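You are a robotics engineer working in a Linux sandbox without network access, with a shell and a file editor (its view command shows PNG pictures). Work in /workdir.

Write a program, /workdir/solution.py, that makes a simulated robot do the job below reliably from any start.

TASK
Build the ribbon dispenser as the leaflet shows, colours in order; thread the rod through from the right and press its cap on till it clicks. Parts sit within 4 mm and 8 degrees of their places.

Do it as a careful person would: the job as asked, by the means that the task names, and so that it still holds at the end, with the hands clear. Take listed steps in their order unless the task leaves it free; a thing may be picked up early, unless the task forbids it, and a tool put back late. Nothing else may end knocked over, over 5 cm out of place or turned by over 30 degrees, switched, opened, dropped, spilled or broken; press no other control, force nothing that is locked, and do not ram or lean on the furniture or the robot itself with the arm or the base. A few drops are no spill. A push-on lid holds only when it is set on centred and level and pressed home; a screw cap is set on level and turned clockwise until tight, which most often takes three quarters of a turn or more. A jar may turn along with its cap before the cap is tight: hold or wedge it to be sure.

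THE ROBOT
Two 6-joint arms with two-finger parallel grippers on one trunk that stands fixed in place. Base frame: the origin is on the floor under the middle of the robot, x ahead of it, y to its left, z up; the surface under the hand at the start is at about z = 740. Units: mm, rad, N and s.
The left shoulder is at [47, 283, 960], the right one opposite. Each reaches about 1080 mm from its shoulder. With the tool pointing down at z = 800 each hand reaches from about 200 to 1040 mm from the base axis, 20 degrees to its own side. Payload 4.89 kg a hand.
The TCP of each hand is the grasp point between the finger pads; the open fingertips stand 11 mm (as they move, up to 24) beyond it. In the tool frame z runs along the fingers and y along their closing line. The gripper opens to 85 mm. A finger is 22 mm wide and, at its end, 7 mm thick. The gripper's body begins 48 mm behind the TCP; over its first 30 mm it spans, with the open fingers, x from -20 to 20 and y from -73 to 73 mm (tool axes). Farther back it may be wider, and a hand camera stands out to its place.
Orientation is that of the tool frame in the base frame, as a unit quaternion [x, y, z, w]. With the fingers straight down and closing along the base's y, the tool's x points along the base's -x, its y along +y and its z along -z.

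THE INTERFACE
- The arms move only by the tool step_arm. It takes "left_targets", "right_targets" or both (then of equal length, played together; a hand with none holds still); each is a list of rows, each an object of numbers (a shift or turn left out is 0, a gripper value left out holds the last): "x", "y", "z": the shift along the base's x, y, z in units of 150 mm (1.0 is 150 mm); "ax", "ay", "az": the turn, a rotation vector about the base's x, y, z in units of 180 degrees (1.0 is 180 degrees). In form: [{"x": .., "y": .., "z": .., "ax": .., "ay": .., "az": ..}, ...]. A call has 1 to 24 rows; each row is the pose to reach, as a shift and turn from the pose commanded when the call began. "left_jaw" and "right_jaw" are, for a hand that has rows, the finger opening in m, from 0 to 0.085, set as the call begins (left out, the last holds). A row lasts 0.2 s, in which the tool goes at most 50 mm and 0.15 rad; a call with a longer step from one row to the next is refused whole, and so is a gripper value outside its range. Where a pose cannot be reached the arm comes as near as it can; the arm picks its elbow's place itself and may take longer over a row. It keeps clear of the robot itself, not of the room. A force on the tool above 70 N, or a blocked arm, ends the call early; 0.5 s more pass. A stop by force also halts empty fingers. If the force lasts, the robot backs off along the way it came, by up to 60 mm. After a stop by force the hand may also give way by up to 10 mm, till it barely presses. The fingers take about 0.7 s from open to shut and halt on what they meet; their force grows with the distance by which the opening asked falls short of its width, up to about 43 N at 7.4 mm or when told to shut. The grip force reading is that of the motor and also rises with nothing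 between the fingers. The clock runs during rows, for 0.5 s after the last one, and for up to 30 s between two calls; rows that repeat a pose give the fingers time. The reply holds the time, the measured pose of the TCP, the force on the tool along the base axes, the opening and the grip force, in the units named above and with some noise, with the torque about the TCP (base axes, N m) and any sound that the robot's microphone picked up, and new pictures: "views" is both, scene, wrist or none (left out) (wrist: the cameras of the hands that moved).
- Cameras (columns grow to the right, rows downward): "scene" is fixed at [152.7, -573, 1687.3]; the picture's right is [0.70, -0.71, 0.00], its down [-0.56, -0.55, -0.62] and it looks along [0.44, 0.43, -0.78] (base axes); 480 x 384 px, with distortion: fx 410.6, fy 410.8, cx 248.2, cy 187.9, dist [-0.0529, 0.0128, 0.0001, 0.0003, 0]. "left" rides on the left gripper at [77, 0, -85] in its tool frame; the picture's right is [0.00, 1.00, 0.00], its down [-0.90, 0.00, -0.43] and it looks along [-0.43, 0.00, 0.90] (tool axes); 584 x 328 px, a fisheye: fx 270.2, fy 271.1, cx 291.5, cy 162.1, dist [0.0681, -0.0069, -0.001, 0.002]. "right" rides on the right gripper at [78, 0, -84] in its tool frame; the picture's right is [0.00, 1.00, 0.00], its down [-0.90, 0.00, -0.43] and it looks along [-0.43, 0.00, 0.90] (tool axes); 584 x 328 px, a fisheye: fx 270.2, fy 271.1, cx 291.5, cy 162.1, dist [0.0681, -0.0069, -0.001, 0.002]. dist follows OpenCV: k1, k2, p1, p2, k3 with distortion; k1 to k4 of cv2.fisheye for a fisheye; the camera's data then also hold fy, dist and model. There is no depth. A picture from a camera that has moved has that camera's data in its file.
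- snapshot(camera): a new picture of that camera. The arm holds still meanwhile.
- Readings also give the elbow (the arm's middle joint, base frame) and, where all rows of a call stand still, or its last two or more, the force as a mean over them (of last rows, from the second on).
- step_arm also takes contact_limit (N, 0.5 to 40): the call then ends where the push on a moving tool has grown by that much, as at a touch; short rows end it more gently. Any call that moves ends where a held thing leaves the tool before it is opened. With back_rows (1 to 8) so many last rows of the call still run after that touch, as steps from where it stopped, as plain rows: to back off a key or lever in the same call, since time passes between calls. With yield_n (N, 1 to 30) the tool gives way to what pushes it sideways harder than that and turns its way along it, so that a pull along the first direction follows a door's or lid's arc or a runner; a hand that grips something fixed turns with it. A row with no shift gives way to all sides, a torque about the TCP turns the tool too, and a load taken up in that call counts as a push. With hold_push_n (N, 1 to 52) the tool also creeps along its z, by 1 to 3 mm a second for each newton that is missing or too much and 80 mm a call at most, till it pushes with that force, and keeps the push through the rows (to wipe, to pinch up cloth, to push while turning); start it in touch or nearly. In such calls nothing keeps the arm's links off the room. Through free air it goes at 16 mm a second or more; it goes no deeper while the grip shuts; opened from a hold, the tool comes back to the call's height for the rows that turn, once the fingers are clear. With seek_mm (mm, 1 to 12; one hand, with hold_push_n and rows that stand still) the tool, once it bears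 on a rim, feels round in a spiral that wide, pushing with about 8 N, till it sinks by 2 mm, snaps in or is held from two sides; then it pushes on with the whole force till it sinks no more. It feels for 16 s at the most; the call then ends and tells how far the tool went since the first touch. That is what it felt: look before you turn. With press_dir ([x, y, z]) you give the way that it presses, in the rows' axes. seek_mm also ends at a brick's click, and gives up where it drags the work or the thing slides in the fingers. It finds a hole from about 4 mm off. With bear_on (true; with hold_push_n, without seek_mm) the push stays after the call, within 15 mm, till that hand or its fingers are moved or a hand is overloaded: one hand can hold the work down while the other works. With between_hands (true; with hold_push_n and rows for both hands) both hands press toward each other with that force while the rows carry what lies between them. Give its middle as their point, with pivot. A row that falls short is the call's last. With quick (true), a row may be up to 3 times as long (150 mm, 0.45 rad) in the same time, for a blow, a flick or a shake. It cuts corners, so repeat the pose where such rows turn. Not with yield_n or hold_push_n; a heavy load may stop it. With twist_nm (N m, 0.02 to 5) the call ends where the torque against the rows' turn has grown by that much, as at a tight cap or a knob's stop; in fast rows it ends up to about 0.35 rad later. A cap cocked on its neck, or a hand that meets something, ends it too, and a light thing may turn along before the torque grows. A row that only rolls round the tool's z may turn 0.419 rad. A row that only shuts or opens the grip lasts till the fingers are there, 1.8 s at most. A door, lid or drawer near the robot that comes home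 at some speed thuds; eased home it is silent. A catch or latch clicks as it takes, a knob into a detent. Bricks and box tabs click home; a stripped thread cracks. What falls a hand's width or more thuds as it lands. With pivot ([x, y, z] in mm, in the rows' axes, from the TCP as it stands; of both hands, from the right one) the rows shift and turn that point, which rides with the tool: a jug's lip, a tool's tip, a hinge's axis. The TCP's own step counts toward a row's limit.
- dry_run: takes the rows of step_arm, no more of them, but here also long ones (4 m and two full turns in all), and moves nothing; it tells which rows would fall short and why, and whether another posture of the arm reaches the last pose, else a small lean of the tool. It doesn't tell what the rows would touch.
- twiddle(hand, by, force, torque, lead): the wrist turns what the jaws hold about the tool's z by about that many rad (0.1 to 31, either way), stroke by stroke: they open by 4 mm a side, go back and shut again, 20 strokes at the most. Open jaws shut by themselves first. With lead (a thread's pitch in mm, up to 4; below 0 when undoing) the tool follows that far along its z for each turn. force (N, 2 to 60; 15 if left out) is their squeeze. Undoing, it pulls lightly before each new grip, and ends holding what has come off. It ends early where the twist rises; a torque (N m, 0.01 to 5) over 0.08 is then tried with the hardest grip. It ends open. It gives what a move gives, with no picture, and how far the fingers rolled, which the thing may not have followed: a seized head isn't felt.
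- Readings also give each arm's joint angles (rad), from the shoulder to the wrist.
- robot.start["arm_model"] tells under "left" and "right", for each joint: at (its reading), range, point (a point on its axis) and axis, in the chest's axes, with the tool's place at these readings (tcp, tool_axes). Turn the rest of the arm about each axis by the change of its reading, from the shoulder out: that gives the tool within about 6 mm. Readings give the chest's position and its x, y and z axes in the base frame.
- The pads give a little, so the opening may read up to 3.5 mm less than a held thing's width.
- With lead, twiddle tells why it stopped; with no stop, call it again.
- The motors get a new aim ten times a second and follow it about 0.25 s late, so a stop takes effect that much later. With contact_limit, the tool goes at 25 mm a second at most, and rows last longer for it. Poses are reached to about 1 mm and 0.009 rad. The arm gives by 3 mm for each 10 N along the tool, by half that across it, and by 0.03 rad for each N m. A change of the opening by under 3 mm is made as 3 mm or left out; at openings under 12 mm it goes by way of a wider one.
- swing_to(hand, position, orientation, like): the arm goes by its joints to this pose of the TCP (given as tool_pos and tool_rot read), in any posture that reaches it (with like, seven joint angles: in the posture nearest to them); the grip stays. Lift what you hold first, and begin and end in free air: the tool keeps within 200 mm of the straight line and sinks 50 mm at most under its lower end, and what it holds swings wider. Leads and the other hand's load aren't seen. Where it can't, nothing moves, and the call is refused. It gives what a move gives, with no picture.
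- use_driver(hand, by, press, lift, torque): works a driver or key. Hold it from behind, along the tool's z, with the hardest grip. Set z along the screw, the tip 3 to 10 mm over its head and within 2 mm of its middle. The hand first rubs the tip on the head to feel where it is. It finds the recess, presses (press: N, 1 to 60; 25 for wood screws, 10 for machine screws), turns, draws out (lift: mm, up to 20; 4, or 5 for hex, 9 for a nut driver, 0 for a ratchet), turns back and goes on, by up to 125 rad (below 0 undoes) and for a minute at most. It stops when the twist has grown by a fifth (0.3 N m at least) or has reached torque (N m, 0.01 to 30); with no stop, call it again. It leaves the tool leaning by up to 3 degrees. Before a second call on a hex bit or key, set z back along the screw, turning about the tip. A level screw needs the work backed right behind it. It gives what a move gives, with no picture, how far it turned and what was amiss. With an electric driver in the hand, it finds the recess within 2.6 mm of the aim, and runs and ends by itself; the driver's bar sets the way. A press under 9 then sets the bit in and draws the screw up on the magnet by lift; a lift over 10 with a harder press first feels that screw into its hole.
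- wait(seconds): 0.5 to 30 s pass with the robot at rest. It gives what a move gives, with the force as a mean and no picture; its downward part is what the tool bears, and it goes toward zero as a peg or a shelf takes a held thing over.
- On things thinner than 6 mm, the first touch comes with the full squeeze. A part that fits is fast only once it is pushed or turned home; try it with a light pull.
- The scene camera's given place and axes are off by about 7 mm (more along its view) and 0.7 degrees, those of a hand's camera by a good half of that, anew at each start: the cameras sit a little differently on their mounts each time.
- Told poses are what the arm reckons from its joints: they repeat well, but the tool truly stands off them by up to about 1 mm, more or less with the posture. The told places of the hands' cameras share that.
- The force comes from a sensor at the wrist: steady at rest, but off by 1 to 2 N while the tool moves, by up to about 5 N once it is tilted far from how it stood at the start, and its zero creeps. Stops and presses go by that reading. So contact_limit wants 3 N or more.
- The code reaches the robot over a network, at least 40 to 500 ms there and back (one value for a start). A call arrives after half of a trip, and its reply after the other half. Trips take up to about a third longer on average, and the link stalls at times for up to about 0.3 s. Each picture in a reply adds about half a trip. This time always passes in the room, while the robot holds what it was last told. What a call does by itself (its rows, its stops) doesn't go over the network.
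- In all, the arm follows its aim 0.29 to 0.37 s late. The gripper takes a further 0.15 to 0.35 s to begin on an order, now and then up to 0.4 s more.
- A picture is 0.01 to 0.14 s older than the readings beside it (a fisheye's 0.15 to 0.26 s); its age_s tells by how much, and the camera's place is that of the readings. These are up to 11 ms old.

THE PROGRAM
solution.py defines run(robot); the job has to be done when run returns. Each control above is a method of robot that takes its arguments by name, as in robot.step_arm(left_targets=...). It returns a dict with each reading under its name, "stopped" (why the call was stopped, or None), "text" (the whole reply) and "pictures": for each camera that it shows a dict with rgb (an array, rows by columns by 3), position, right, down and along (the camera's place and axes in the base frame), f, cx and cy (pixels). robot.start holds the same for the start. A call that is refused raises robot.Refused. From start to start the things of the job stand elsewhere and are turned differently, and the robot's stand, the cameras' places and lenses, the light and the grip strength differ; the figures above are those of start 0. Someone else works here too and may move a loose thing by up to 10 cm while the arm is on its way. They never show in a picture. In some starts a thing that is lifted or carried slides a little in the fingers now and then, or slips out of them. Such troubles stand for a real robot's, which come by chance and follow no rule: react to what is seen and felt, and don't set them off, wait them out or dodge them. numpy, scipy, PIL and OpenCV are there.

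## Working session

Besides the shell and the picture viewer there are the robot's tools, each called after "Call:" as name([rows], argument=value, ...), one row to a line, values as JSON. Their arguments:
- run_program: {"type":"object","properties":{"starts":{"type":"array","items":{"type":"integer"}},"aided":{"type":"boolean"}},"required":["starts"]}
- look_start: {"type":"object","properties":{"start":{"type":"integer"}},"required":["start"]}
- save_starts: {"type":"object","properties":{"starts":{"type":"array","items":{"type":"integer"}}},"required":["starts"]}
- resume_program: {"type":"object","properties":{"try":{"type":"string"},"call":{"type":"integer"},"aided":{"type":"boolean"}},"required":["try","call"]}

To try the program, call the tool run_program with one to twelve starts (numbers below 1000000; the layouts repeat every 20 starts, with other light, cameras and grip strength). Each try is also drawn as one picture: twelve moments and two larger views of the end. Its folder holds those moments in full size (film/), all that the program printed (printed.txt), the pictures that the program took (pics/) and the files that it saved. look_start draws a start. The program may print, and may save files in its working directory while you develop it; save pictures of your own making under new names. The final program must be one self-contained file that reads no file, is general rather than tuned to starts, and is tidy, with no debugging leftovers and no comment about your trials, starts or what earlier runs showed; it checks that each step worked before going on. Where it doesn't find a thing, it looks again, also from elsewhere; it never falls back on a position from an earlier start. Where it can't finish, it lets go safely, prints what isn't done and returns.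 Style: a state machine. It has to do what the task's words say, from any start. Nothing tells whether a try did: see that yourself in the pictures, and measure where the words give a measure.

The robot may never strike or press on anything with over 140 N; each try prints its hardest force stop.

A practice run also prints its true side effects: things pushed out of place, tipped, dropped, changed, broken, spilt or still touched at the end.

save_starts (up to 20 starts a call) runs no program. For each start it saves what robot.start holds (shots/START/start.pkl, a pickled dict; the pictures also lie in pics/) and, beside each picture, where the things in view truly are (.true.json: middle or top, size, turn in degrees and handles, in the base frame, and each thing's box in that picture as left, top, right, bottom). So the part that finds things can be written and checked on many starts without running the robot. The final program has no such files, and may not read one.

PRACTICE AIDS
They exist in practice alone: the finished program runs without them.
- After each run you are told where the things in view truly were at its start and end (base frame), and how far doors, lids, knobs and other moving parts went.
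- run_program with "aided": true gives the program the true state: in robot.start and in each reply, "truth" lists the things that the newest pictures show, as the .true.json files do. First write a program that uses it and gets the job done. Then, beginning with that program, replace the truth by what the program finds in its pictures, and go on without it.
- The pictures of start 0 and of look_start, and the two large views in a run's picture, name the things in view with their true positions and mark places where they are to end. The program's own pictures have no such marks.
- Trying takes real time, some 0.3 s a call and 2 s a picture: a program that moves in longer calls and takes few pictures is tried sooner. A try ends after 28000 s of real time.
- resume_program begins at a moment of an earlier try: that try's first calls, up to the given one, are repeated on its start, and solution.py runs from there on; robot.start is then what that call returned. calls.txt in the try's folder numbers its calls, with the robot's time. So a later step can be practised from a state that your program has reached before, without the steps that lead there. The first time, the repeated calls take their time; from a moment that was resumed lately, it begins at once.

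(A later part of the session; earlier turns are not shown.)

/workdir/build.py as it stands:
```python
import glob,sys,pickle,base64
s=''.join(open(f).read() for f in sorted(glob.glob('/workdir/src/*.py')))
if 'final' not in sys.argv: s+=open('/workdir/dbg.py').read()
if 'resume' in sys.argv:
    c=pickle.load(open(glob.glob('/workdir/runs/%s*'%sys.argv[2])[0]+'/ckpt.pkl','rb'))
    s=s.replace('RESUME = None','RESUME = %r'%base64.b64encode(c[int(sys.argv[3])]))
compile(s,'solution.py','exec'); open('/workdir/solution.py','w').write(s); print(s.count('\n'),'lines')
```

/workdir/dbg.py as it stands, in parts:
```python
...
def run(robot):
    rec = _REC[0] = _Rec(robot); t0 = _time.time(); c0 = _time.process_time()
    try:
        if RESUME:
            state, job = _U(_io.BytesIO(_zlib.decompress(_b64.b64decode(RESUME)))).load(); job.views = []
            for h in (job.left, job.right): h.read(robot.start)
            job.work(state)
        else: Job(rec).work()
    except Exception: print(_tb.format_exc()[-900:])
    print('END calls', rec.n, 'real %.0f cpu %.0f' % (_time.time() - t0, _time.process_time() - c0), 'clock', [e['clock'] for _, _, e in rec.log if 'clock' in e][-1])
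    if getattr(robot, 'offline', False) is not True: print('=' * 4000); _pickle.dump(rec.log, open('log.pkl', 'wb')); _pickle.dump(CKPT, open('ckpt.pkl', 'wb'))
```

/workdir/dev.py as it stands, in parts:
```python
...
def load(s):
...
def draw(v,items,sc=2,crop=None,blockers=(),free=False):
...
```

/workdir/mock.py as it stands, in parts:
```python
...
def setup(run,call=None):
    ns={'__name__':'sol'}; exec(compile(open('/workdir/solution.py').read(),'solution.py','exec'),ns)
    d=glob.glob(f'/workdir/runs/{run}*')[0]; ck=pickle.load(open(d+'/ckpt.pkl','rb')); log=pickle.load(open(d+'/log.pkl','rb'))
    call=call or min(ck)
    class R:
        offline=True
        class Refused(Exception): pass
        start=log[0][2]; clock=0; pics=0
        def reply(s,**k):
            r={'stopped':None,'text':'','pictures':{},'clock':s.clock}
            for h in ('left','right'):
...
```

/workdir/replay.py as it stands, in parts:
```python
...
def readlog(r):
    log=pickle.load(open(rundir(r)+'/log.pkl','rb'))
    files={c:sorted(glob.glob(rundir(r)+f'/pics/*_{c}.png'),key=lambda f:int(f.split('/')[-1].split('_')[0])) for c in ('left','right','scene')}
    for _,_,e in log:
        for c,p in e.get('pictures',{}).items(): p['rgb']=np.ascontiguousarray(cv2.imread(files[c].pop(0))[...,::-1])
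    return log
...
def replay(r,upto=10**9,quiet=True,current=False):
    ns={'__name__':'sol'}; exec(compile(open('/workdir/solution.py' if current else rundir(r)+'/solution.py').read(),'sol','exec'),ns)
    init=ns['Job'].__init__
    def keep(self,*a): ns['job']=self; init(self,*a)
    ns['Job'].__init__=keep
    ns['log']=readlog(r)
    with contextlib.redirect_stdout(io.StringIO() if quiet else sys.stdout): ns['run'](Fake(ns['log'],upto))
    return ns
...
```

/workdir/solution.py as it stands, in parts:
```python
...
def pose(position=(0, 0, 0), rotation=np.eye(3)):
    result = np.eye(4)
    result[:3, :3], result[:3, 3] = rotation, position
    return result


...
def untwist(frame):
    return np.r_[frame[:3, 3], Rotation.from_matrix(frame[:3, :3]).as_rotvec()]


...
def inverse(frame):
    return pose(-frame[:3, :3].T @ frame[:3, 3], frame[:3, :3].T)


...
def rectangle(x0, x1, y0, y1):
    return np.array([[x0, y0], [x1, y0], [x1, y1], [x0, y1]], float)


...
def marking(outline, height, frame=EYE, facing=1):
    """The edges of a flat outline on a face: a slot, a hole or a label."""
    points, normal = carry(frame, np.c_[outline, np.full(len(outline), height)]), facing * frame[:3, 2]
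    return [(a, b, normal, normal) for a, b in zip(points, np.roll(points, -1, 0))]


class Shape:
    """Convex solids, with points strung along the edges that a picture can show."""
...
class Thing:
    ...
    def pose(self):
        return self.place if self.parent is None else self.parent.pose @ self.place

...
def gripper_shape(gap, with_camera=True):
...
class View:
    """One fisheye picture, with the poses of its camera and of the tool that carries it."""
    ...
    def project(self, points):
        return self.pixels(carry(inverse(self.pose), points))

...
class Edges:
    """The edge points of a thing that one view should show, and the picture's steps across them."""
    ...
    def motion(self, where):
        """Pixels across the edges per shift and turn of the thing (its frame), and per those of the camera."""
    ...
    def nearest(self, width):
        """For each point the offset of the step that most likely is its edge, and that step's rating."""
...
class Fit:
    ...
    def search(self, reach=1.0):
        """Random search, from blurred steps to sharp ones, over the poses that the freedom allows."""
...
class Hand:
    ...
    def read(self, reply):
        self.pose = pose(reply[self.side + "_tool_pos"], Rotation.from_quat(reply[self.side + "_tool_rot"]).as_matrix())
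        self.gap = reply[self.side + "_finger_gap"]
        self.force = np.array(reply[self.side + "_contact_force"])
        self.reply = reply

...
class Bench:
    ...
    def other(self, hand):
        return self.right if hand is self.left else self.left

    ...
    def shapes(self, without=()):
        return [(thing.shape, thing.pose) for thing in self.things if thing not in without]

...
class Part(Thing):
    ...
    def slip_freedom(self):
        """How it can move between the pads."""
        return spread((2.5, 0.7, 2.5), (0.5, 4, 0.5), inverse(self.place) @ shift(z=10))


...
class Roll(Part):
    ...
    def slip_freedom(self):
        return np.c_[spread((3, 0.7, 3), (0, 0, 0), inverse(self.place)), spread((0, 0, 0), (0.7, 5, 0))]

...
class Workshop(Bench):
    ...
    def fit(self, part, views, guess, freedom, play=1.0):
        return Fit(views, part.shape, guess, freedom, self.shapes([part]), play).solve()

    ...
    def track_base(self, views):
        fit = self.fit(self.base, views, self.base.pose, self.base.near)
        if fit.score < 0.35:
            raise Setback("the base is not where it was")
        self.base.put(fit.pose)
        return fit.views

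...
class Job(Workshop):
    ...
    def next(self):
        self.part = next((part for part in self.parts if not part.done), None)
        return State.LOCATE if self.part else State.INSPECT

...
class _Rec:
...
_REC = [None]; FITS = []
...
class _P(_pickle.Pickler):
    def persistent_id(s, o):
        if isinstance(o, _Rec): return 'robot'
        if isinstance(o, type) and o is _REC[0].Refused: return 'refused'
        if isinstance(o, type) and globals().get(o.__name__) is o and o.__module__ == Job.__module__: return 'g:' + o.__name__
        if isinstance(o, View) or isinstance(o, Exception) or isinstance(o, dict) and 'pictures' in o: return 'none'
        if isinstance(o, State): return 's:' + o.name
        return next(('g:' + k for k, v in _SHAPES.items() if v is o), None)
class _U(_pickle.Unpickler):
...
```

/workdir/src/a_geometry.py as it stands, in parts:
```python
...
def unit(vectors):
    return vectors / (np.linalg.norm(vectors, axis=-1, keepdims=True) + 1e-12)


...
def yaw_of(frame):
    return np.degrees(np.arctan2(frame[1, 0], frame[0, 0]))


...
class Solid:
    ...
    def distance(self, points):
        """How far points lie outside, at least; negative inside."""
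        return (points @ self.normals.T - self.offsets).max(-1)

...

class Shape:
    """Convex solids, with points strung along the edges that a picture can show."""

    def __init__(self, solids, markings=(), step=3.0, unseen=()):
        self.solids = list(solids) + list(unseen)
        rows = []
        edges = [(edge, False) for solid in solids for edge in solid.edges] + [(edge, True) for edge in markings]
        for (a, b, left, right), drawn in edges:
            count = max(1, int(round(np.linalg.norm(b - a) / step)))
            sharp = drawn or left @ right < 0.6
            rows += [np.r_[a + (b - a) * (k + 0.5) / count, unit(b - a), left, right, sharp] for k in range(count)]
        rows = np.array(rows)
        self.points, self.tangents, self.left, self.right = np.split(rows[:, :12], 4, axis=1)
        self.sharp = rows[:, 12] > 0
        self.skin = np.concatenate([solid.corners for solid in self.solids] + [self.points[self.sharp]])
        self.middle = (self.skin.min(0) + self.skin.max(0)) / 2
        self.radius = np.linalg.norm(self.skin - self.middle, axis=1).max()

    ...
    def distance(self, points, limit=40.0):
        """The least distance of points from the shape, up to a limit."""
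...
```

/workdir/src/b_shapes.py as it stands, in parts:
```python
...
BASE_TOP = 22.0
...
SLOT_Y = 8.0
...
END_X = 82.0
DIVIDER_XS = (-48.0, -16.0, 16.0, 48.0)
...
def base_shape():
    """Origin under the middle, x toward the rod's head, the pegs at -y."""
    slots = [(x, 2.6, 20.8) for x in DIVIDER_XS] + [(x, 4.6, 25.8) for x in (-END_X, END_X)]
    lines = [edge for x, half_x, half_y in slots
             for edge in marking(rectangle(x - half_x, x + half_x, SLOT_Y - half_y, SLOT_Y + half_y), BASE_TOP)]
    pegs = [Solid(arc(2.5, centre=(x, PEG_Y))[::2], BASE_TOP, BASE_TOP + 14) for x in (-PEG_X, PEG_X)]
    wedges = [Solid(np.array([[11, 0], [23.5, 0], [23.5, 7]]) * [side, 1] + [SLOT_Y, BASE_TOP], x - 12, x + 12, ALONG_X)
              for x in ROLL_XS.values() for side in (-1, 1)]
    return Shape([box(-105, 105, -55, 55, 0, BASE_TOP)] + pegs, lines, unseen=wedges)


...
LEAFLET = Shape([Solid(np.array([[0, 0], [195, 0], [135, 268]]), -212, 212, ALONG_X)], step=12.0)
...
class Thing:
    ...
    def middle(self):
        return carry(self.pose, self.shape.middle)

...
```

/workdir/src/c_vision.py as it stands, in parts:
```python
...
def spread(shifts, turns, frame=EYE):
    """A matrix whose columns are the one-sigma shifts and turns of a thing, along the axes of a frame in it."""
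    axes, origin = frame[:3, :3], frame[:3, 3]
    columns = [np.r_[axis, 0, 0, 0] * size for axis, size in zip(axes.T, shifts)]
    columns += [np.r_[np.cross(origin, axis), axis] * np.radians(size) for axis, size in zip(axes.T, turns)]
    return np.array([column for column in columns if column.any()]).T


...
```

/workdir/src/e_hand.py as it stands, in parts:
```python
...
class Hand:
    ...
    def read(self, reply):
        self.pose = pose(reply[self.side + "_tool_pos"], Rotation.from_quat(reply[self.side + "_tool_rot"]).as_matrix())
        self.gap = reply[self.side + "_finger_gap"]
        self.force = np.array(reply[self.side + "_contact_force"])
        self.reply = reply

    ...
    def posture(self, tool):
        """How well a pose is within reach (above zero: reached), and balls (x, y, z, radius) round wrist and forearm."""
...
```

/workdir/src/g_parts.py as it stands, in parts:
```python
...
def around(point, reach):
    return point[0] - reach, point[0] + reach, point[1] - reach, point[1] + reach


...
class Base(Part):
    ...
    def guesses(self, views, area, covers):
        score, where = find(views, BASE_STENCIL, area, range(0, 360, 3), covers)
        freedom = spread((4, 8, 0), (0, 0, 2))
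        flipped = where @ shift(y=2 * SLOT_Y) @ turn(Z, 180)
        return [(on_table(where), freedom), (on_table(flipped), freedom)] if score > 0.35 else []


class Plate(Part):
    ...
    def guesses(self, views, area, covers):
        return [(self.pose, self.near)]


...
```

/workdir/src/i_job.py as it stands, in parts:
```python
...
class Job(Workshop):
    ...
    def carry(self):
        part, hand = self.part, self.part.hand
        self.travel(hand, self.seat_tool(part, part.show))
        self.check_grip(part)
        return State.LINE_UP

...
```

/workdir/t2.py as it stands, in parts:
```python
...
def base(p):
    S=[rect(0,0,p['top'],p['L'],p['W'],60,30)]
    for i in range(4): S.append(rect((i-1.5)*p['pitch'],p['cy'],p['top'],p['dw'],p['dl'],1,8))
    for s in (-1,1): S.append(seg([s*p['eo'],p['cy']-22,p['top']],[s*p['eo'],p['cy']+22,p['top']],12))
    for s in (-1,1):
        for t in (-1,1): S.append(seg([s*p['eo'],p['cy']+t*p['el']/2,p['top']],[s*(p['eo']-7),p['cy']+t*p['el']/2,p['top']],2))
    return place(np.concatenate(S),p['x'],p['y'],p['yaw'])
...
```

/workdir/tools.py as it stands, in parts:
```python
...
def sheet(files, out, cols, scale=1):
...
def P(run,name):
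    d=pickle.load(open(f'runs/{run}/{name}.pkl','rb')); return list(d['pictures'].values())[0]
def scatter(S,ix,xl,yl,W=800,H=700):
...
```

```bash
cd /workdir; sed -i "s/print('=' \* 4000)/print(' ' * 4000 + '.')/" dbg.py; cat > summ.py <<'E'
import sys,glob,re
pat=sys.argv[1]; ctx=int(sys.argv[2]) if len(sys.argv)>2 else 1
for d in sorted(glob.glob(f'runs/{pat}*'),key=lambda d:(d.split('_')[0],int(re.findall(r'\d+',d)[-1]))):
    L=[l for l in open(d+'/printed.txt').read().split('\n') if l.strip(' .=')]
    keep=set()
    for i,l in enumerate(L):
        if re.match(r'[A-Z_]+: |Not done|Traceback|\w*Error|   #',l) and 'snap' not in l: keep|=set(range(max(0,i-ctx),i+1))
    print('==',d[5:],L[-1][4:])
    for i in sorted(keep):
        if not re.match(r'#\d+ (GIVE_UP|RECOVER)',L[i]): print('  ',L[i].strip()[:170])
E
python summ.py 012 1 | cut -c1-150
```

```text
== 012_start1 calls 75 real 233 cpu 32 clock 194.4
   lowered end plate 9.0 [-0.3  1.4  0.3] [-0.14, -0.11, 0.01]
   LOWER: the end plate does not go in
   lowered end plate 10.4 [-0.5  0.6  1.3] [-0.08, -0.06, -0.01]
   LOWER: the end plate does not go in
   lowered end plate 9.1 [-0.8  1.8  1.1] [-0.12, -0.18, 0.0]
   LOWER: the end plate does not go in
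   Not done: end plate, end plate, divider, divider, divider, divider, white roll, green roll, red roll, yellow roll, purple roll, rod, cap, guide
== 012_start2 calls 101 real 292 cpu 34 clock 254.9
   lowered end plate 8.8 [-0.2  0.2  0.3] [0.02, 0.03, 0.0]
   LOWER: the end plate does not go in
   lowered end plate 9.6 [0.5 0.  0.6] [0.05, 0.08, 0.02]
   LOWER: the end plate does not go in
   lowered end plate 9.9 [ 0.8 -0.3  0.9] [0.04, 0.07, 0.01]
   LOWER: the end plate does not go in
   lowered end plate 9.1 [ 0.5 -0.6  0.8] [0.06, 0.06, 0.08]
   LOWER: the end plate does not go in
   Not done: end plate, divider, divider, divider, divider, white roll, green roll, red roll, yellow roll, purple roll, rod, cap, guide
== 012_start3 calls 285 real 596 cpu 64 clock 653.0
   f66 #262 roll v3 sc 0.89 n508 d[0.2, -0.2, -0.3] r[0.1, 0.3, 0.0] err [-0.8, 1.4, 1.1] tilt 0
   #264 stopped in row 12 (right hand): the arm was blocked (forearm on something outside); the commanded pose is now the measured one []
   TAKE: the fingers met something at the purple roll
   f68 #272 roll v3 sc 0.89 n508 d[0.2, -0.2, -0.4] r[-0.1, 0.2, 0.0] err [-0.7, 1.5, 1.2] tilt 0
   #274 stopped in row 11 (right hand): the arm was blocked (forearm on something outside); the commanded pose is now the measured one []
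   TAKE: the fingers met something at the purple roll
   f70 #282 roll v3 sc 0.89 n508 d[0.2, -0.2, -0.3] r[-0.0, 0.2, 0.0] err [-0.7, 1.4, 1.3] tilt 0
   #284 stopped in row 11 (right hand): the arm was blocked (forearm on something outside); the commanded pose is now the measured one []
   TAKE: the fingers met something at the purple roll
   Not done: purple roll, rod, cap, guide
== 012_start4 calls 29 real 120 cpu 24 clock 91.2
   #29 TAKE end plate
   TAKE: no way to take the end plate
   #29 TAKE end plate
   TAKE: no way to take the end plate
   #29 TAKE end plate
   TAKE: no way to take the end plate
   Not done: end plate, end plate, divider, divider, divider, divider, white roll, green roll, red roll, yellow roll, purple roll, rod, cap, guide
== 012_start5 calls 96 real 302 cpu 35 clock 258.0
   lowered end plate 15.9 [ 0.  -0.2  0.2] [0.01, 0.01, -0.02]
   LOWER: the end plate does not go in
   lowered end plate 14.8 [0.5 0.1 0.1] [-0.01, 0.08, -0.01]
   LOWER: the end plate does not go in
   lowered end plate 5.4 [2.1 2.5 0.8] [-0.01, 0.11, 0.0]
   LOWER: the end plate does not go in
   Not done: end plate, divider, divider, divider, divider, white roll, green roll, red roll, yellow roll, purple roll, rod, cap, guide
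== 012_start6 calls 316 real 694 cpu 71 clock 742.2
   #308 TAKE cap
   TAKE: no way to take the cap
   #312 TAKE cap
   TAKE: no way to take the cap
   #316 TAKE cap
   TAKE: no way to take the cap
   Not done: cap, guide
== 012_start7 calls 321 real 722 cpu 70 clock 761.1
   #313 TAKE cap
   TAKE: no way to take the cap
   #317 TAKE cap
   TAKE: no way to take the cap
   #321 TAKE cap
   TAKE: no way to take the cap
   Not done: cap, guide
== 012_start8 calls 312 real 726 cpu 69 clock 793.5
   lowered end plate 9.4 [-1.3  0.4  0.2] [0.0, -0.16, 0.01]
   LOWER: the end plate does not go in
   #304 TAKE cap
   TAKE: no way to take the cap
   #308 TAKE cap
   TAKE: no way to take the cap
   #312 TAKE cap
   TAKE: no way to take the cap
   Not done: cap, guide
== 012_start9 calls 74 real 199 cpu 31 clock 178.3
   lowered end plate 8.8 [0.3 0.2 0.6] [0.03, 0.14, 0.01]
   LOWER: the end plate does not go in
   lowered end plate 10.1 [ 0.7 -0.1  0.9] [-0.06, 0.13, 0.02]
   LOWER: the end plate does not go in
   lowered end plate 9.4 [0.7 0.  1. ] [0.04, 0.08, 0.02]
   LOWER: the end plate does not go in
   Not done: end plate, end plate, divider, divider, divider, divider, white roll, green roll, red roll, yellow roll, purple roll, rod, cap, guide
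== 012_start10 calls 74 real 219 cpu 31 clock 197.4
   lowered end plate 10.1 [-0.5 -0.4  1.9] [0.05, -0.05, 0.02]
   LOWER: the end plate does not go in
   lowered end plate 10.0 [-0.3 -0.1  1.6] [-0.04, -0.02, 0.02]
   LOWER: the end plate does not go in
   lowered end plate 9.4 [-0.1  0.1  1.3] [-0.01, -0.01, 0.01]
   LOWER: the end plate does not go in
   Not done: end plate, end plate, divider, divider, divider, divider, white roll, green roll, red roll, yellow roll, purple roll, rod, cap, guide
```

```bash
cd /workdir && for s in 1 2 5 9 10; do echo == $s; grep -v "^#\|board v1\|drawn\|^ *$" runs/012_start$s/printed.txt | sed -n '/plate v1/,$p' | grep -v "^LOWER\|Not done\|====\|END" | head -14 | cut -c4-150; done
```

```text
== 1
  f6 #46 plate v1 sc 0.76 n85 d[-0.4, -0.2, 0.0] r[0.0, 0.0, 0.0] err [0.6, -0.5, -0.2] tilt 0 dyaw -0.6
  f7 #55 base v2 sc 0.72 n741 d[0.3, -0.2, 0.0] r[0.0, 0.0, -0.0] err [-0.7, -0.7, 0.0] tilt 0 dyaw -0.2
  f8 #55 plate v2 sc 0.90 n134 d[0.4, -1.4, -0.0] r[-0.2, 0.1, 0.1] err [0.3, 0.3, 0.2] tilt 0 dyaw -0.1
ered end plate 9.0 [-0.3  1.4  0.3] [-0.14, -0.11, 0.01]
  f9 #63 base v2 sc 0.66 n741 d[0.0, -0.4, 0.0] r[0.0, 0.0, -0.2] err [-1.1, -0.7, 0.0] tilt 0 dyaw -0.3
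  f10 #63 plate v2 sc 0.91 n132 d[0.3, -1.1, 0.1] r[-0.0, 0.0, 0.1] err [-0.3, -0.3, 0.0] tilt 0 dyaw -0.1
ered end plate 10.4 [-0.5  0.6  1.3] [-0.08, -0.06, -0.01]
  f11 #71 base v2 sc 0.71 n742 d[-0.1, 0.4, 0.0] r[0.0, 0.0, 0.1] err [-0.7, -0.6, 0.0] tilt 0 dyaw -0.2
  f12 #71 plate v2 sc 0.89 n132 d[0.5, -0.4, -0.4] r[-0.1, -0.1, 0.1] err [0.3, 0.0, 0.2] tilt 0 dyaw -0.1
ered end plate 9.1 [-0.8  1.8  1.1] [-0.12, -0.18, 0.0]
== 2
  f6 #45 plate v1 sc 0.84 n85 d[-0.3, -0.2, 0.0] r[0.0, 0.0, 0.0] err [0.9, 0.4, -0.2] tilt 0 dyaw -0.5
  f7 #54 base v2 sc 0.69 n755 d[-0.1, 0.3, 0.0] r[0.0, 0.0, 0.1] err [0.5, -0.5, 0.0] tilt 0 dyaw 0.0
  f8 #54 plate v2 sc 0.92 n133 d[-0.3, 0.4, -0.2] r[0.1, -0.2, 0.2] err [0.7, 0.3, 0.6] tilt 0 dyaw -0.0
ered end plate 8.8 [-0.2  0.2  0.3] [0.02, 0.03, 0.0]
  f9 #63 base v2 sc 0.70 n756 d[-0.1, 0.3, 0.0] r[0.0, 0.0, -0.0] err [0.9, -0.4, 0.0] tilt 0 dyaw -0.0
  f10 #63 plate v2 sc 0.92 n133 d[-0.2, 0.3, 0.3] r[0.2, 0.1, 0.3] err [0.7, 0.4, -0.2] tilt 0 dyaw 0.2
ered end plate 0.0 [-0.6  0.8  6. ] [0.03, 0.15, 0.02]
  f11 #70 base v2 sc 0.70 n735 d[0.1, -0.1, 0.0] r[0.0, 0.0, -0.0] err [0.8, -0.5, 0.0] tilt 0 dyaw -0.1
  f12 #70 plate v2 sc 0.81 n204 d[1.3, -0.7, -0.4] r[-1.0, -1.2, -0.6] err [0.5, -1.2, -0.7] tilt 0 dyaw -0.7
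  f14 #72 plate v1 sc 0.87 n85 d[-0.4, -0.2, 0.0] r[0.0, 0.0, 0.0] err [0.8, -0.4, -0.2] tilt 0 dyaw -0.5
  f15 #81 base v2 sc 0.76 n534 d[-0.1, -0.2, 0.0] r[0.0, 0.0, -0.1] err [0.5, -0.5, 0.0] tilt 0 dyaw -0.2
  f16 #81 plate v2 sc 0.89 n133 d[-0.5, -0.4, 0.1] r[-0.3, 0.3, 0.6] err [0.2, -0.5, 0.7] tilt 1 dyaw 0.8
ered end plate 9.6 [0.5 0.  0.6] [0.05, 0.08, 0.02]
  f17 #89 base v2 sc 0.77 n537 d[-0.0, -0.1, 0.0] r[0.0, 0.0, 0.0] err [0.5, -0.4, 0.0] tilt 0 dyaw -0.2
== 5
  f6 #47 plate v1 sc 0.83 n85 d[-0.5, -0.3, 0.0] r[0.0, 0.0, 0.0] err [-0.0, 0.6, -0.2] tilt 0 dyaw -0.1
  f7 #56 base v2 sc 0.51 n747 d[0.8, 0.2, 0.0] r[0.0, 0.0, -0.2] err [-0.2, -0.6, -6.0] tilt 3 dyaw 0.1
  f8 #56 plate v2 sc 0.88 n131 d[0.1, 0.3, -0.6] r[-0.0, -0.2, 0.7] err [0.5, 0.1, -1.2] tilt 1 dyaw 1.0
ered end plate 0.7 [0.1 0.3 1.4] [-0.07, 0.01, 0.05]
  f9 #63 base v2 sc 0.45 n754 d[0.4, 0.4, 0.0] r[0.0, 0.0, -0.2] err [0.2, -1.0, -6.0] tilt 3 dyaw -0.1
  f10 #63 plate v2 sc 0.83 n179 d[-0.3, -0.7, 0.2] r[-0.2, 3.0, -0.0] err [-0.5, -1.5, -1.1] tilt 3 dyaw -0.1
  f12 #65 plate v1 sc 0.86 n85 d[-0.4, -0.2, 0.0] r[0.0, 0.0, 0.0] err [0.0, 0.5, -0.2] tilt 0 dyaw -0.1
  f13 #74 base v2 sc 0.47 n528 d[0.9, 0.5, 0.0] r[0.0, 0.0, -0.7] err [0.8, -1.9, -6.0] tilt 3 dyaw -0.7
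  f14 #74 plate v2 sc 0.87 n130 d[-0.1, -0.2, 0.5] r[0.1, -0.2, 0.6] err [-0.2, 0.6, 0.9] tilt 1 dyaw 0.4
ered end plate 15.9 [ 0.  -0.2  0.2] [0.01, 0.01, -0.02]
  f15 #83 base v2 sc 0.47 n531 d[0.5, 0.4, 0.0] r[0.0, 0.0, 0.6] err [1.1, -2.4, -6.0] tilt 3 dyaw -0.1
  f16 #83 plate v2 sc 0.85 n119 d[-0.7, 0.4, 7.2] r[4.4, 0.3, 0.2] err [-0.2, 0.0, 1.5] tilt 5 dyaw 0.5
ered end plate 14.8 [0.5 0.1 0.1] [-0.01, 0.08, -0.01]
  f17 #92 base v2 sc 0.45 n579 d[-1.2, -1.1, 0.0] r[0.0, 0.0, 0.2] err [0.0, -1.2, -6.0] tilt 3 dyaw 0.1
== 9
  f6 #45 plate v1 sc 0.77 n85 d[-0.7, -0.2, 0.0] r[0.0, 0.0, 0.0] err [0.9, -1.0, -0.2] tilt 0 dyaw 0.3
  f7 #54 base v2 sc 0.66 n751 d[-0.5, 0.3, 0.0] r[0.0, 0.0, -0.0] err [0.2, -0.8, 0.0] tilt 0 dyaw -0.2
  f8 #54 plate v2 sc 0.85 n133 d[-0.5, -0.2, -0.6] r[-0.2, -0.0, 0.1] err [0.6, 0.0, 0.2] tilt 0 dyaw 0.0
ered end plate 8.8 [0.3 0.2 0.6] [0.03, 0.14, 0.01]
  f9 #62 base v2 sc 0.67 n750 d[-0.1, 0.0, 0.0] r[0.0, 0.0, 0.0] err [0.2, -0.8, 0.0] tilt 0 dyaw -0.2
  f10 #62 plate v2 sc 0.88 n132 d[-0.5, 0.2, -0.1] r[0.1, 0.2, 0.3] err [0.8, -0.4, -0.2] tilt 0 dyaw -0.3
ered end plate 10.1 [ 0.7 -0.1  0.9] [-0.06, 0.13, 0.02]
  f11 #70 base v2 sc 0.67 n751 d[0.2, -0.1, 0.0] r[0.0, 0.0, 0.1] err [0.1, -1.0, 0.0] tilt 0 dyaw -0.1
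  f12 #70 plate v2 sc 0.85 n134 d[-0.0, 0.4, -0.1] r[0.1, 0.0, 0.3] err [0.3, 0.5, -0.5] tilt 0 dyaw -0.0
ered end plate 9.4 [0.7 0.  1. ] [0.04, 0.08, 0.02]
== 10
  f6 #45 plate v1 sc 0.85 n81 d[-0.6, -0.2, 0.0] r[0.0, 0.0, 0.0] err [0.4, -0.8, -0.2] tilt 0 dyaw 0.2
  f7 #54 base v2 sc 0.73 n744 d[0.3, 0.5, 0.0] r[0.0, 0.0, 0.1] err [0.9, -1.3, 0.0] tilt 0 dyaw -0.2
  f8 #54 plate v2 sc 0.90 n131 d[-0.0, -0.0, 0.0] r[-0.0, 0.3, 0.6] err [0.9, -0.0, -0.2] tilt 0 dyaw 0.2
ered end plate 10.1 [-0.5 -0.4  1.9] [0.05, -0.05, 0.02]
  f9 #62 base v2 sc 0.72 n745 d[-0.1, -0.0, 0.0] r[0.0, 0.0, -0.1] err [0.9, -1.2, 0.0] tilt 0 dyaw -0.2
  f10 #62 plate v2 sc 0.87 n131 d[0.1, -0.4, -0.1] r[-0.0, 0.1, 0.3] err [0.4, -0.1, 0.0] tilt 0 dyaw 1.1
ered end plate 10.0 [-0.3 -0.1  1.6] [-0.04, -0.02, 0.02]
  f11 #70 base v2 sc 0.72 n745 d[0.1, -0.1, 0.0] r[0.0, 0.0, -0.0] err [0.8, -1.3, 0.0] tilt 0 dyaw -0.2
  f12 #70 plate v2 sc 0.85 n130 d[0.4, -0.1, -0.3] r[-0.0, -0.1, 0.2] err [0.2, 0.6, -0.6] tilt 1 dyaw 0.9
ered end plate 9.4 [-0.1  0.1  1.3] [-0.01, -0.01, 0.01]
```

```bash
cd /workdir && cat > t6.py <<'E'
from replay import *
import dev
ns=replay('012_start10',upto=55)
F=ns['FITS']; b,p=F[7],F[8]
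ims=[]
for v in p.views:
    im=dev.draw(v,[(p.shape,p.pose),(b.shape,b.pose)],4)
    ims.append(im)
ims=[ims[0][380:980,900:1600],ims[1][100:700+0,800:1500]]
sheet(ims,'v/a.png',2); print('ok')
E
python t6.py
```

```text
ok
```

View /workdir/v/a.png

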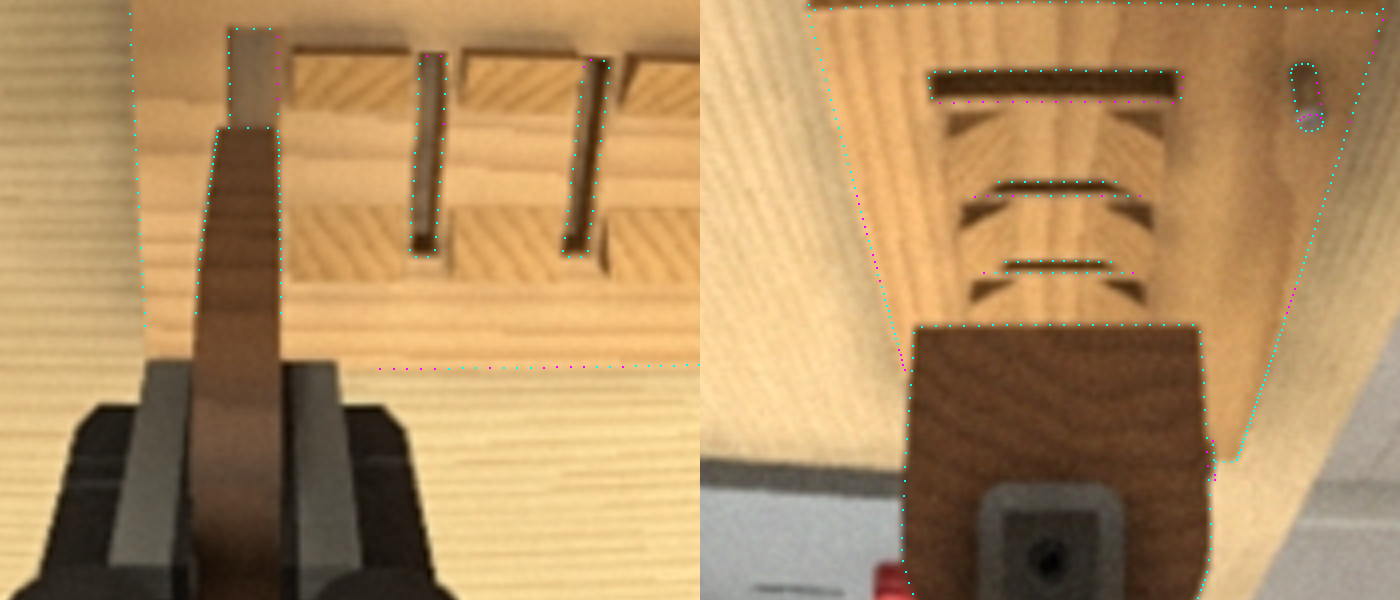

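```bash
cd /workdir && cat > ev.py <<'E'
"""events(pattern, STATE) -> (run, call, job, views, truths) from checkpoints, with the current solution.py's code."""
import pickle,glob,io,zlib,re,numpy as np,cv2
from tools import sheet
ns={'__name__':'sol'}; exec(compile(open('/workdir/solution.py').read(),'solution.py','exec'),ns)
ns['Fit'].solve=ns['_solve']
globals().update({k:v for k,v in ns.items() if not k.startswith('__')})
np.set_printoptions(precision=2,suppress=True,linewidth=200)
class _R:
    Refused=Exception; start={}
def runs(pat): return sorted(glob.glob(f'/workdir/runs/{pat}*'),key=lambda d:(d.split('_')[0],int(re.findall(r'\d+',d)[-1])))
def openrun(d):
    log=pickle.load(open(d+'/log.pkl','rb')); ck=pickle.load(open(d+'/ckpt.pkl','rb'))
    files={c:sorted(glob.glob(d+f'/pics/*_{c}.png'),key=lambda f:int(f.split('/')[-1].split('_')[0])) for c in ('left','right','scene')}
    for _,_,e in log:
        for c,p in e.get('pictures',{}).items(): p['file']=files[c].pop(0) if files[c] else None
    return log,ck
def getjob(ck,call):
    _REC[0]=_Rec(_R()); return _U(io.BytesIO(zlib.decompress(ck[call]))).load()
def getview(job,e):
    (side,p),=e['pictures'].items(); h=getattr(job,side); o=job.other(h).side
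    v=View(dict(p,rgb=cv2.imread(p['file'])[...,::-1]),h.camera,e[side+'_finger_gap']); v.side=side; v.truth=e.get('truth')
    v.blockers=[(gripper_shape(round(e[o+'_finger_gap'])),pose(e[o+'_tool_pos'],Rotation.from_quat(e[o+'_tool_rot']).as_matrix()))]
    for hh in (job.left,job.right): hh.read(e)
    return v
def events(pat,state,name=''):
    for d in runs(pat):
        try: log,ck=openrun(d)
        except FileNotFoundError: continue
        marks=[(int(m[1]),m[2],m[3]) for m in re.finditer(r'^#(\d+) (\w+) (.*)$',open(d+'/printed.txt').read(),re.M)]
        for (c,st,nm),(c2,_,_) in zip(marks,marks[1:]+[(len(log)-1,0,0)]):
            if st==state and re.search(name,nm):
                _,job=getjob(ck,c)
                if job.part is None or job.part.name!=nm: job.part=next(p for p in job.parts if not p.done)
                yield d.split('/')[-1],c,job,[getview(job,log[i][2]) for i in range(c+1,c2+1) if log[i][2].get('pictures')]
def draw(v,items,sc=2,crop=None,blockers=(),at=None):
    im=cv2.resize(v.rgb.clip(0,255).astype(np.uint8),None,fx=sc,fy=sc,interpolation=cv2.INTER_CUBIC); U=[]
    for k,(sh,T) in enumerate(items):
        e=Edges(v,sh,T,list(blockers)+[it for j,it in enumerate(items) if j!=k],2)
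        if not e.count: continue
        o,r=e.nearest(2)
        for u,oo,rr in zip(e.pixels,o,r):
            c=tuple(int(a) for a in np.round((u+.5)*sc-.5)); col=(0,255,255) if rr>.4 and abs(oo)<.8 else (255,0,255)
            cv2.rectangle(im,c,(c[0]+(sc>2),c[1]+(sc>2)),col,-1)
        if k==0: U=e.pixels
    if at is not None: U=v.project(np.array([at]))
    if crop is not None:
        m=((U.min(0)+U.max(0))/2*sc).astype(int) if len(U) else np.array(im.shape[1::-1])//2; w,h=crop
        x0=int(np.clip(m[0]-w//2,0,im.shape[1]-w)); y0=int(np.clip(m[1]-h//2,0,im.shape[0]-h)); im=im[y0:y0+h,x0:x0+w]
    return np.ascontiguousarray(im)
def label(im,s): cv2.putText(im,s,(3,14),0,.5,(0,0,255),1); return im
E
cat > t6.py <<'E'
from ev import *
import collections
R=collections.defaultdict(list)
for run,c,job,vs in events('012','LINE_UP','plate|divider'):
    if 'start5' in run: continue
    p=job.part; vs=sorted(vs,key=lambda v:v.side); vs=job.track_base(vs); x=p.seat[0,3]
    hx,hy=(4.6,25.8) if p.width>5 else (2.6,20.8)
    slot=Shape([],marking(rectangle(x-hx,x+hx,8-hy,8+hy),22),1.5)
    out=[]
    for v in vs:
        e=Edges(v,slot,job.base.pose,job.shapes([job.base]),3)
        if not e.count: out+=[np.nan]*4; continue
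        o,r=e.nearest(2.5); m=e.motion(job.base.pose)[0]
        for ax,val in ((0,x-hx),(0,x+hx),(1,8-hy),(1,8+hy)):
            k=(abs(e.points[:,ax]-val)<.01)&(r>.4); out.append(np.median(o[k]/m[k,ax]) if k.sum()>1 else np.nan)
    f=job.fit(p,vs,p.pose,p.slip_freedom(),0.2); d=untwist(inverse(p.pose)@f.pose)
    R[x].append(out+list(d[:3])+list(np.degrees(d[3:])))
    if x==82: print(run[9:],c,np.array(R[x][-1]))
for x in sorted(R): print(x,len(R[x]),np.nanmean(R[x],0),np.nanstd(R[x],0)[:2])
E
python t6.py 2>&1 | grep -v Warn
```

```text
  for x in sorted(R): print(x,len(R[x]),np.nanmean(R[x],0),np.nanstd(R[x],0)[:2])
  var = nanvar(a, axis=axis, dtype=dtype, out=out, ddof=ddof,
1 52 [ 0.57  0.55 -0.27   nan  0.8   0.01  0.36  0.16  0.4  -1.36 -0.02 -0.17  0.09  0.14]
1 60 [-0.75  0.12  0.54   nan  1.21  0.1   0.46 -0.15  0.28 -1.13  0.13 -0.02  0.02  0.11]
1 68 [ 0.79  0.53 -0.01   nan  1.21  0.13  0.35 -0.24  0.46 -0.36 -0.37 -0.06 -0.14  0.09]
2 51 [-0.33  0.75  0.29   nan  1.45  0.19 -0.11  0.13 -0.32  0.4  -0.18  0.12 -0.17  0.2 ]
2 60 [-0.4   0.83  0.17   nan  1.3   0.23  0.54 -0.11 -0.21  0.28  0.26  0.21  0.07  0.25]
3 54 [ 0.78  0.01  0.06   nan  1.61 -0.02  0.84  0.02 -1.    0.62  0.02 -0.07  0.21  0.34]
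6 52 [ 0.02  0.56  1.06   nan  1.9  -0.2  -0.13 -0.12 -0.42 -0.22 -3.01 -0.04  0.05  0.44]
7 52 [ 0.58  0.59  0.43   nan  1.42  0.07  0.19 -0.35 -0.03  0.4  -0.06  0.29  0.01  0.07]
8 37 [-0.67 -0.31 -0.98   nan  1.3   0.09 -0.59 -0.2   0.14  1.39  0.68  0.22 -0.05  0.29]
8 45 [-0.15 -0.47  0.38   nan  1.33  0.12 -0.26 -0.48 -0.15 -0.67 -0.55 -0.13  0.    0.23]
9 51 [ 0.55  0.58  0.3    nan  1.46 -0.13  1.15 -0.06 -0.52 -0.15 -0.57 -0.23 -0.01  0.14]
9 59 [ 0.16  0.44  0.16   nan  1.39  0.11 -0.06 -0.06 -0.47  0.18 -0.09  0.13  0.18  0.26]
9 67 [ 0.52  0.63  0.44   nan  1.39 -0.22 -0.23  0.14 -0.04  0.36 -0.12  0.08  0.03  0.3 ]
10 51 [ 0.83  0.5  -0.21   nan  1.5  -0.01  1.08  0.21 -0.05 -0.01  0.01 -0.01  0.31  0.56]
10 59 [ 0.44  0.32 -0.3    nan  1.55 -0.02  0.62 -0.48  0.14 -0.38 -0.11 -0.03  0.13  0.28]
10 67 [ 0.4   0.21 -0.28   nan  1.62 -0.16  0.6  -0.37  0.36 -0.07 -0.28 -0.02 -0.14  0.24]
-82.0 7 [-0.15  0.13 -0.21   nan  1.15 -0.24  0.03  0.51 -0.23  0.33 -0.4  -0.01  0.11  0.48] [0.4  0.52]
-48.0 4 [-0.21  0.4   0.2    nan  1.3  -0.24 -0.42   nan  0.15  0.17 -0.   -0.02 -0.07  0.1 ] [0.24 0.32]
-16.0 4 [-0.11  0.05 -0.03   nan  1.   -0.36 -0.19   nan  0.26  0.19 -1.04  0.07 -0.05  0.03] [0.3  0.34]
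16.0 4 [ 0.04  0.59  0.17   nan  1.51 -0.05 -0.91   nan  0.09  0.25 -0.02  0.01 -0.02  0.04] [0.18 0.12]
48.0 4 [-0.15  0.34  0.41   nan   nan   nan   nan   nan -0.02  0.35 -0.17  0.06  0.12  0.1 ] [0.46 0.37]
82.0 16 [ 0.21  0.36  0.11   nan  1.4   0.02  0.3  -0.12 -0.09 -0.05 -0.27  0.02  0.04  0.25] [0.51 0.36]
```

```bash
cd /workdir && cat > ed.py <<'E'
def sub(f,a,b,n=1):
    import glob; f=glob.glob('/workdir/src/'+f+'*')[0] if len(f)==1 else f
    s=open(f).read(); assert s.count(a)>=1,(f,a); s=s.replace(a,b) if n==0 else s.replace(a,b,n); open(f,'w').write(s)
def between(f,a,b,new):
    import glob; f=glob.glob('/workdir/src/'+f+'*')[0] if len(f)==1 else f
    s=open(f).read(); i=s.index(a); j=s.index(b,i) if b else len(s); open(f,'w').write(s[:i]+new+s[j:])
E
cat > t7.py <<'E'
from ev import *
import collections
R=collections.defaultdict(list)
for run,c,job,vs in events('012','VERIFY','plate|divider'):
    if 'start5' in run: continue
    p=job.part; vs=sorted(vs,key=lambda v:v.side); vs=job.track_base(vs); x=p.seat[0,3]
    f=job.fit(p,vs[:1],p.pose,spread((1.5,0,0),(0,0,0))); d=untwist(inverse(p.pose)@f.pose)
    g=job.fit(p,vs[1:],p.pose,spread((1.5,1.5,0),(0,0,0))); e=untwist(inverse(p.pose)@g.pose)
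    t=[t for t in vs[0].truth if 'base' in t['name']][0]
    R[x].append([d[0],e[0],e[1],*(job.base.middle-t['centre'])[:2]])
for x in sorted(R): print(x,len(R[x]),np.mean(R[x],0),np.std(R[x],0))
E
python t7.py; python - <<'E'
from ed import *
sub('a','sharp = drawn or left @ right < 0.6','sharp = left @ right > 0.99 if drawn else left @ right < 0.6')
sub('a','''class Shape:''','''def slot_marking(x, y, half_x, half_y, height):
    """A chamfered slot: its rim shows on the near side, and the top of its dark wall on the far side."""
    edges = []
    rim, wall = (marking(rectangle(x - half_x + inset, x + half_x - inset, y - half_y + inset, y + half_y - inset), height)
                 for inset in (0, 1.15))
    for (a, b, _, _), (c, d, _, _) in zip(rim, wall):
        inward = unit(np.cross(Z, b - a))
        edges += [(a, b, Z, unit(inward - 0.08 * Z)), (c, d, unit(inward + 0.07 * Z), unit(inward + 0.07 * Z))]
    return edges


class Shape:''')
between('b','    slots = [(x, 2.6','    pegs =','''    lines = [edge for x in DIVIDER_XS for edge in slot_marking(x, SLOT_Y, 2.75, 20.9, BASE_TOP)]
    lines += [edge for x in (-END_X, END_X) for edge in slot_marking(x, SLOT_Y, 4.75, 25.9, BASE_TOP)]
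''')
E
python build.py; python t7.py
```

```text
-82.0 4 [ 0.06 -0.18 -0.22 -0.16 -0.32] [0.09 0.62 0.36 0.7  0.24]
-48.0 4 [-0.22 -1.05 -0.08 -0.47 -0.36] [0.19 0.19 0.11 0.46 0.08]
-16.0 4 [ 0.07 -0.77 -0.08 -0.28 -0.41] [0.23 0.34 0.16 0.38 0.16]
16.0 4 [-0.13 -0.37 -0.15 -0.21  0.06] [0.19 0.48 0.14 0.36 0.35]
48.0 4 [ 0.13 -0.07 -0.12 -0.14 -0.37] [0.1  0.27 0.13 0.36 0.2 ]
82.0 5 [ 0.01  0.55 -0.14  0.08 -0.25] [0.09 0.1  0.13 0.48 0.21]
1624 lines
-82.0 4 [-0.15  0.01 -0.22 -0.21 -0.41] [0.12 0.68 0.38 0.69 0.18]
-48.0 4 [-0.34 -0.86 -0.07 -0.48 -0.32] [0.25 0.19 0.11 0.44 0.13]
-16.0 4 [-0.02 -0.57 -0.06 -0.29 -0.33] [0.17 0.28 0.17 0.38 0.23]
16.0 4 [-0.02 -0.28 -0.16 -0.22  0.19] [0.13 0.36 0.13 0.37 0.3 ]
48.0 4 [ 0.1  -0.03 -0.09 -0.18 -0.36] [0.09 0.25 0.1  0.35 0.2 ]
82.0 5 [ 0.21  0.66 -0.16  0.05 -0.11] [0.11 0.13 0.13 0.52 0.2 ]
```

```bash
cd /workdir && grep "cap v" runs/012_start[678]/printed.txt | cut -c6-140 | awk 'NR%3==1'; python - <<'E'
from ev import *
log,ck=openrun(runs('012_start4')[0]); st,job=getjob(ck,29)
for t in job.things: print(t.name,t.middle.round(0),round(yaw_of(t.pose)))
print(job.front)
log,ck=openrun(runs('012_start3')[0]); st,job=getjob(ck,260)
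print('leaflet',job.leaflet.middle,yaw_of(job.leaflet.pose),job.leaflet.pose[:3,3])
e=log[264][2]; job.right.read(e); print(job.right.pose.round(2),e['right_elbow']); b=job.right.posture(job.right.pose)[1]; print(b.round(0))
print([round(LEAFLET.distance(carry(inverse(job.leaflet.pose),x[None,:3]),500)-x[3]) for x in b])
print([t for _,_,e in log for t in e.get('truth',[]) if 'leaflet' in t['name']][0])
E
```

```text
012_start6/printed.txt:     f75 #308 cap v2 sc 0.87 n74 d[0.2, 0.8, 11.9] r[0.0, 0.0, 0.0] err [-0.8, -0.2, -3.1] tilt 0
012_start7/printed.txt:     f75 #313 cap v2 sc 0.83 n75 d[1.9, 0.7, -2.4] r[0.0, 0.0, 0.0] err [-0.1, -0.3, -2.4] tilt 0
012_start8/printed.txt:     f74 #304 cap v2 sc 0.82 n73 d[0.5, -0.7, -2.8] r[0.0, 0.0, 0.0] err [-0.5, 0.3, -2.8] tilt 0
leaflet [1092. -160.  874.] -93
end plate [738. 196. 776.] -94
end plate [741. 257. 776.] -94
divider [811.  91. 773.] -94
divider [814. 145. 773.] -94
divider [818. 198. 773.] -94
divider [821. 252. 773.] -94
rod [ 644. -396.  768.] -92
white roll [ 862. -446.  766.] 0
green roll [ 732. -354.  766.] 0
red roll [ 904. -324.  760.] 0
yellow roll [ 696. -458.  766.] 0
purple roll [858. -40. 752.] 0
base [ 695. -155.  758.] -86
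guide [590. 198. 753.] 57
cap [766. 140. 764.] 0
divider board [731. 177. 747.] -94
ribbon board [ 746. -399.  747.] -92
cradles [ 644. -396.  762.] -92
(np.float64(0.0), np.float64(528.0))
leaflet [1117.37  -59.9   874.  ] -87.0 [1020.  -65.  740.]
[[   0.39   -0.71    0.59  907.1 ]
 [  -0.42   -0.7    -0.58 -218.3 ]
 [   0.82   -0.02   -0.57  808.7 ]
 [   0.      0.      0.      1.  ]] [430.0, -307.1, 1135.9]
[[ 765.  -79.  946.   62.]
 [ 686. -102.  888.   62.]
 [ 722. -224.  888.   60.]
 [ 664. -241.  938.   48.]
 [ 606. -258.  987.   48.]
 [ 548. -276. 1037.   48.]
 [ 489. -293. 1086.   48.]]
[259, 304, 280, 367, 442, 452, 452]
{'name': 'dispenser leaflet', 'centre': [1118.0, -58.0, 873.0], 'size': [420.0, 193.0, 265.0], 'yaw': -87.0, 'tilt': 0, 'foot_top_z': [740.0, 1005.0]}
```

```bash
cd /workdir && cat > t8.py <<'E'
from ev import *
import sys
for d in runs(sys.argv[1]):
    if 'start5' in d and '012' in d: continue
    log,ck=openrun(d); txt=open(d+'/printed.txt').read()
    for m in re.finditer(r'#(\d+) LOWER (end plate)\n(?:.*\n)*?lowered end plate (\S+)',txt):
        c=int(m[1]); _,job=getjob(ck,c); p=job.part; B=job.base.pose
        e0,e=log[c][2],log[c+1][2]; job.left.read(e0)
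        off=untwist(inverse(B@p.seat)@p.pose)
        tb=[t for t in e0['truth'] if 'base' in t['name']]; tp=min([t for t in e0['truth'] if 'end plate' in t['name']],key=lambda t:np.linalg.norm(p.middle-t['centre']))
        tr=B[:3,:3].T@(np.array(tp['centre'])-tb[0]['centre'])-p.seat[:3,3] if tb else np.zeros(3)
        print(d[-8:],c,'short',m[3],'exec',off[:2],np.degrees(off[3:]).round(1),'true',tr[:2].round(1),'yaw',tp['yaw']-tb[0]['yaw'])
E
python t8.py 012; cat > t6.py <<'E'
from ev import *
ims=[]
for run,c,job,vs in events('012_start7','LOCATE','cap|rod'):
    p=job.part; best=max([job.fit(p,vs,*g) for g in p.guesses(vs,around(p.middle,130),job.shapes([p]+job.boards))],key=lambda f:f.score)
    for v in best.views: ims.append(draw(v,[(p.shape,best.pose)],*((8,(300,330)) if p is job.cap else (2,(520,330))),job.shapes([p])))
    if len(ims)==4: break
sheet([np.hstack([ims[0],ims[2]]),np.hstack([ims[1],ims[3]])],'v/a.png',1); print('ok')
E
python t6.py
```

```text
2_start1 57 short 9.0 exec [0.3  0.11] [0.2 0.1 0.1] true [ 1.  -1.8] yaw 0.0
2_start1 65 short 10.4 exec [0.43 0.28] [ 0.3 -0.1 -0.3] true [ 1.  -1.5] yaw -1.0
2_start1 73 short 9.1 exec [ 0.34 -0.18] [-0.3 -0.1 -0. ] true [ 1.  -1.7] yaw 0.0
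2_start2 57 short 8.8 exec [0.19 0.33] [ 0.4 -0.  -0.1] true [ 1. -0.] yaw 0.0
2_start2 65 short 0.0 exec [ 0.58 -0.27] [ 0.1 -0.   0.2] true [1.  0.1] yaw 0.0
2_start2 83 short 9.6 exec [-0.    0.13] [ 0.1 -0.  -0.1] true [-0.   0.7] yaw -1.0
2_start2 91 short 9.9 exec [ 0.93 -0.14] [0.  0.1 0.2] true [ 1.  -0.3] yaw -1.0
2_start2 99 short 9.1 exec [-0.12  0.31] [ 0.2 -0.1  0. ] true [-0.  -0.3] yaw -1.0
2_start3 59 short 0.2 exec [-0.1   0.42] [ 0.4  0.1 -0. ] true [ 0.  -0.2] yaw 0.0
2_start3 78 short 0.6 exec [-0.07 -0.11] [-0.2  0.2  0.2] true [0.  0.3] yaw 0.0
2_start6 57 short 0.2 exec [0.33 0.46] [0.2 0.1 0.1] true [ 1. -0.] yaw 0.0
2_start6 75 short 0.4 exec [ 0.42 -0.19] [-0.2 -0.5  0.3] true [ 1.  -1.4] yaw -1.0
2_start7 57 short 0.4 exec [-0.18  0.04] [-0.2  0.  -0. ] true [ 0.  -0.3] yaw 0.0
2_start7 75 short 0.5 exec [-0.03 -0.  ] [0.2 0.2 0.3] true [0.  0.1] yaw 0.0
2_start8 42 short 9.4 exec [-0.16  1.01] [ 0.4 -0.  -0.2] true [0.1 0.5] yaw 0.0
2_start8 50 short -0.2 exec [0.07 0.24] [-0.4 -0.   0.2] true [ 0.  -0.3] yaw 0.0
2_start8 68 short 0.5 exec [0.04 0.03] [-0.1  0.   0.2] true [-0.  -1.1] yaw 0.0
2_start9 56 short 8.8 exec [-0.11  0.85] [ 0.2 -0.   0.1] true [1.  0.3] yaw 0.0
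2_start9 64 short 10.1 exec [0.87 0.39] [-0.1 -0.1 -0.1] true [2.  0.2] yaw 0.0
2_start9 72 short 9.4 exec [0.41 0.61] [-0.  -0.1  0. ] true [2.  0.2] yaw 0.0
_start10 56 short 10.1 exec [0.1  0.37] [ 0.1  0.1 -0. ] true [2.  0.3] yaw -1.0
_start10 64 short 10.0 exec [0.59 0.34] [0.1 0.2 0.4] true [2.  0.4] yaw -1.0
_start10 72 short 9.4 exec [ 0.58 -0.19] [-0.1 -0.4  0.3] true [2.  0.4] yaw -1.0
ok
```

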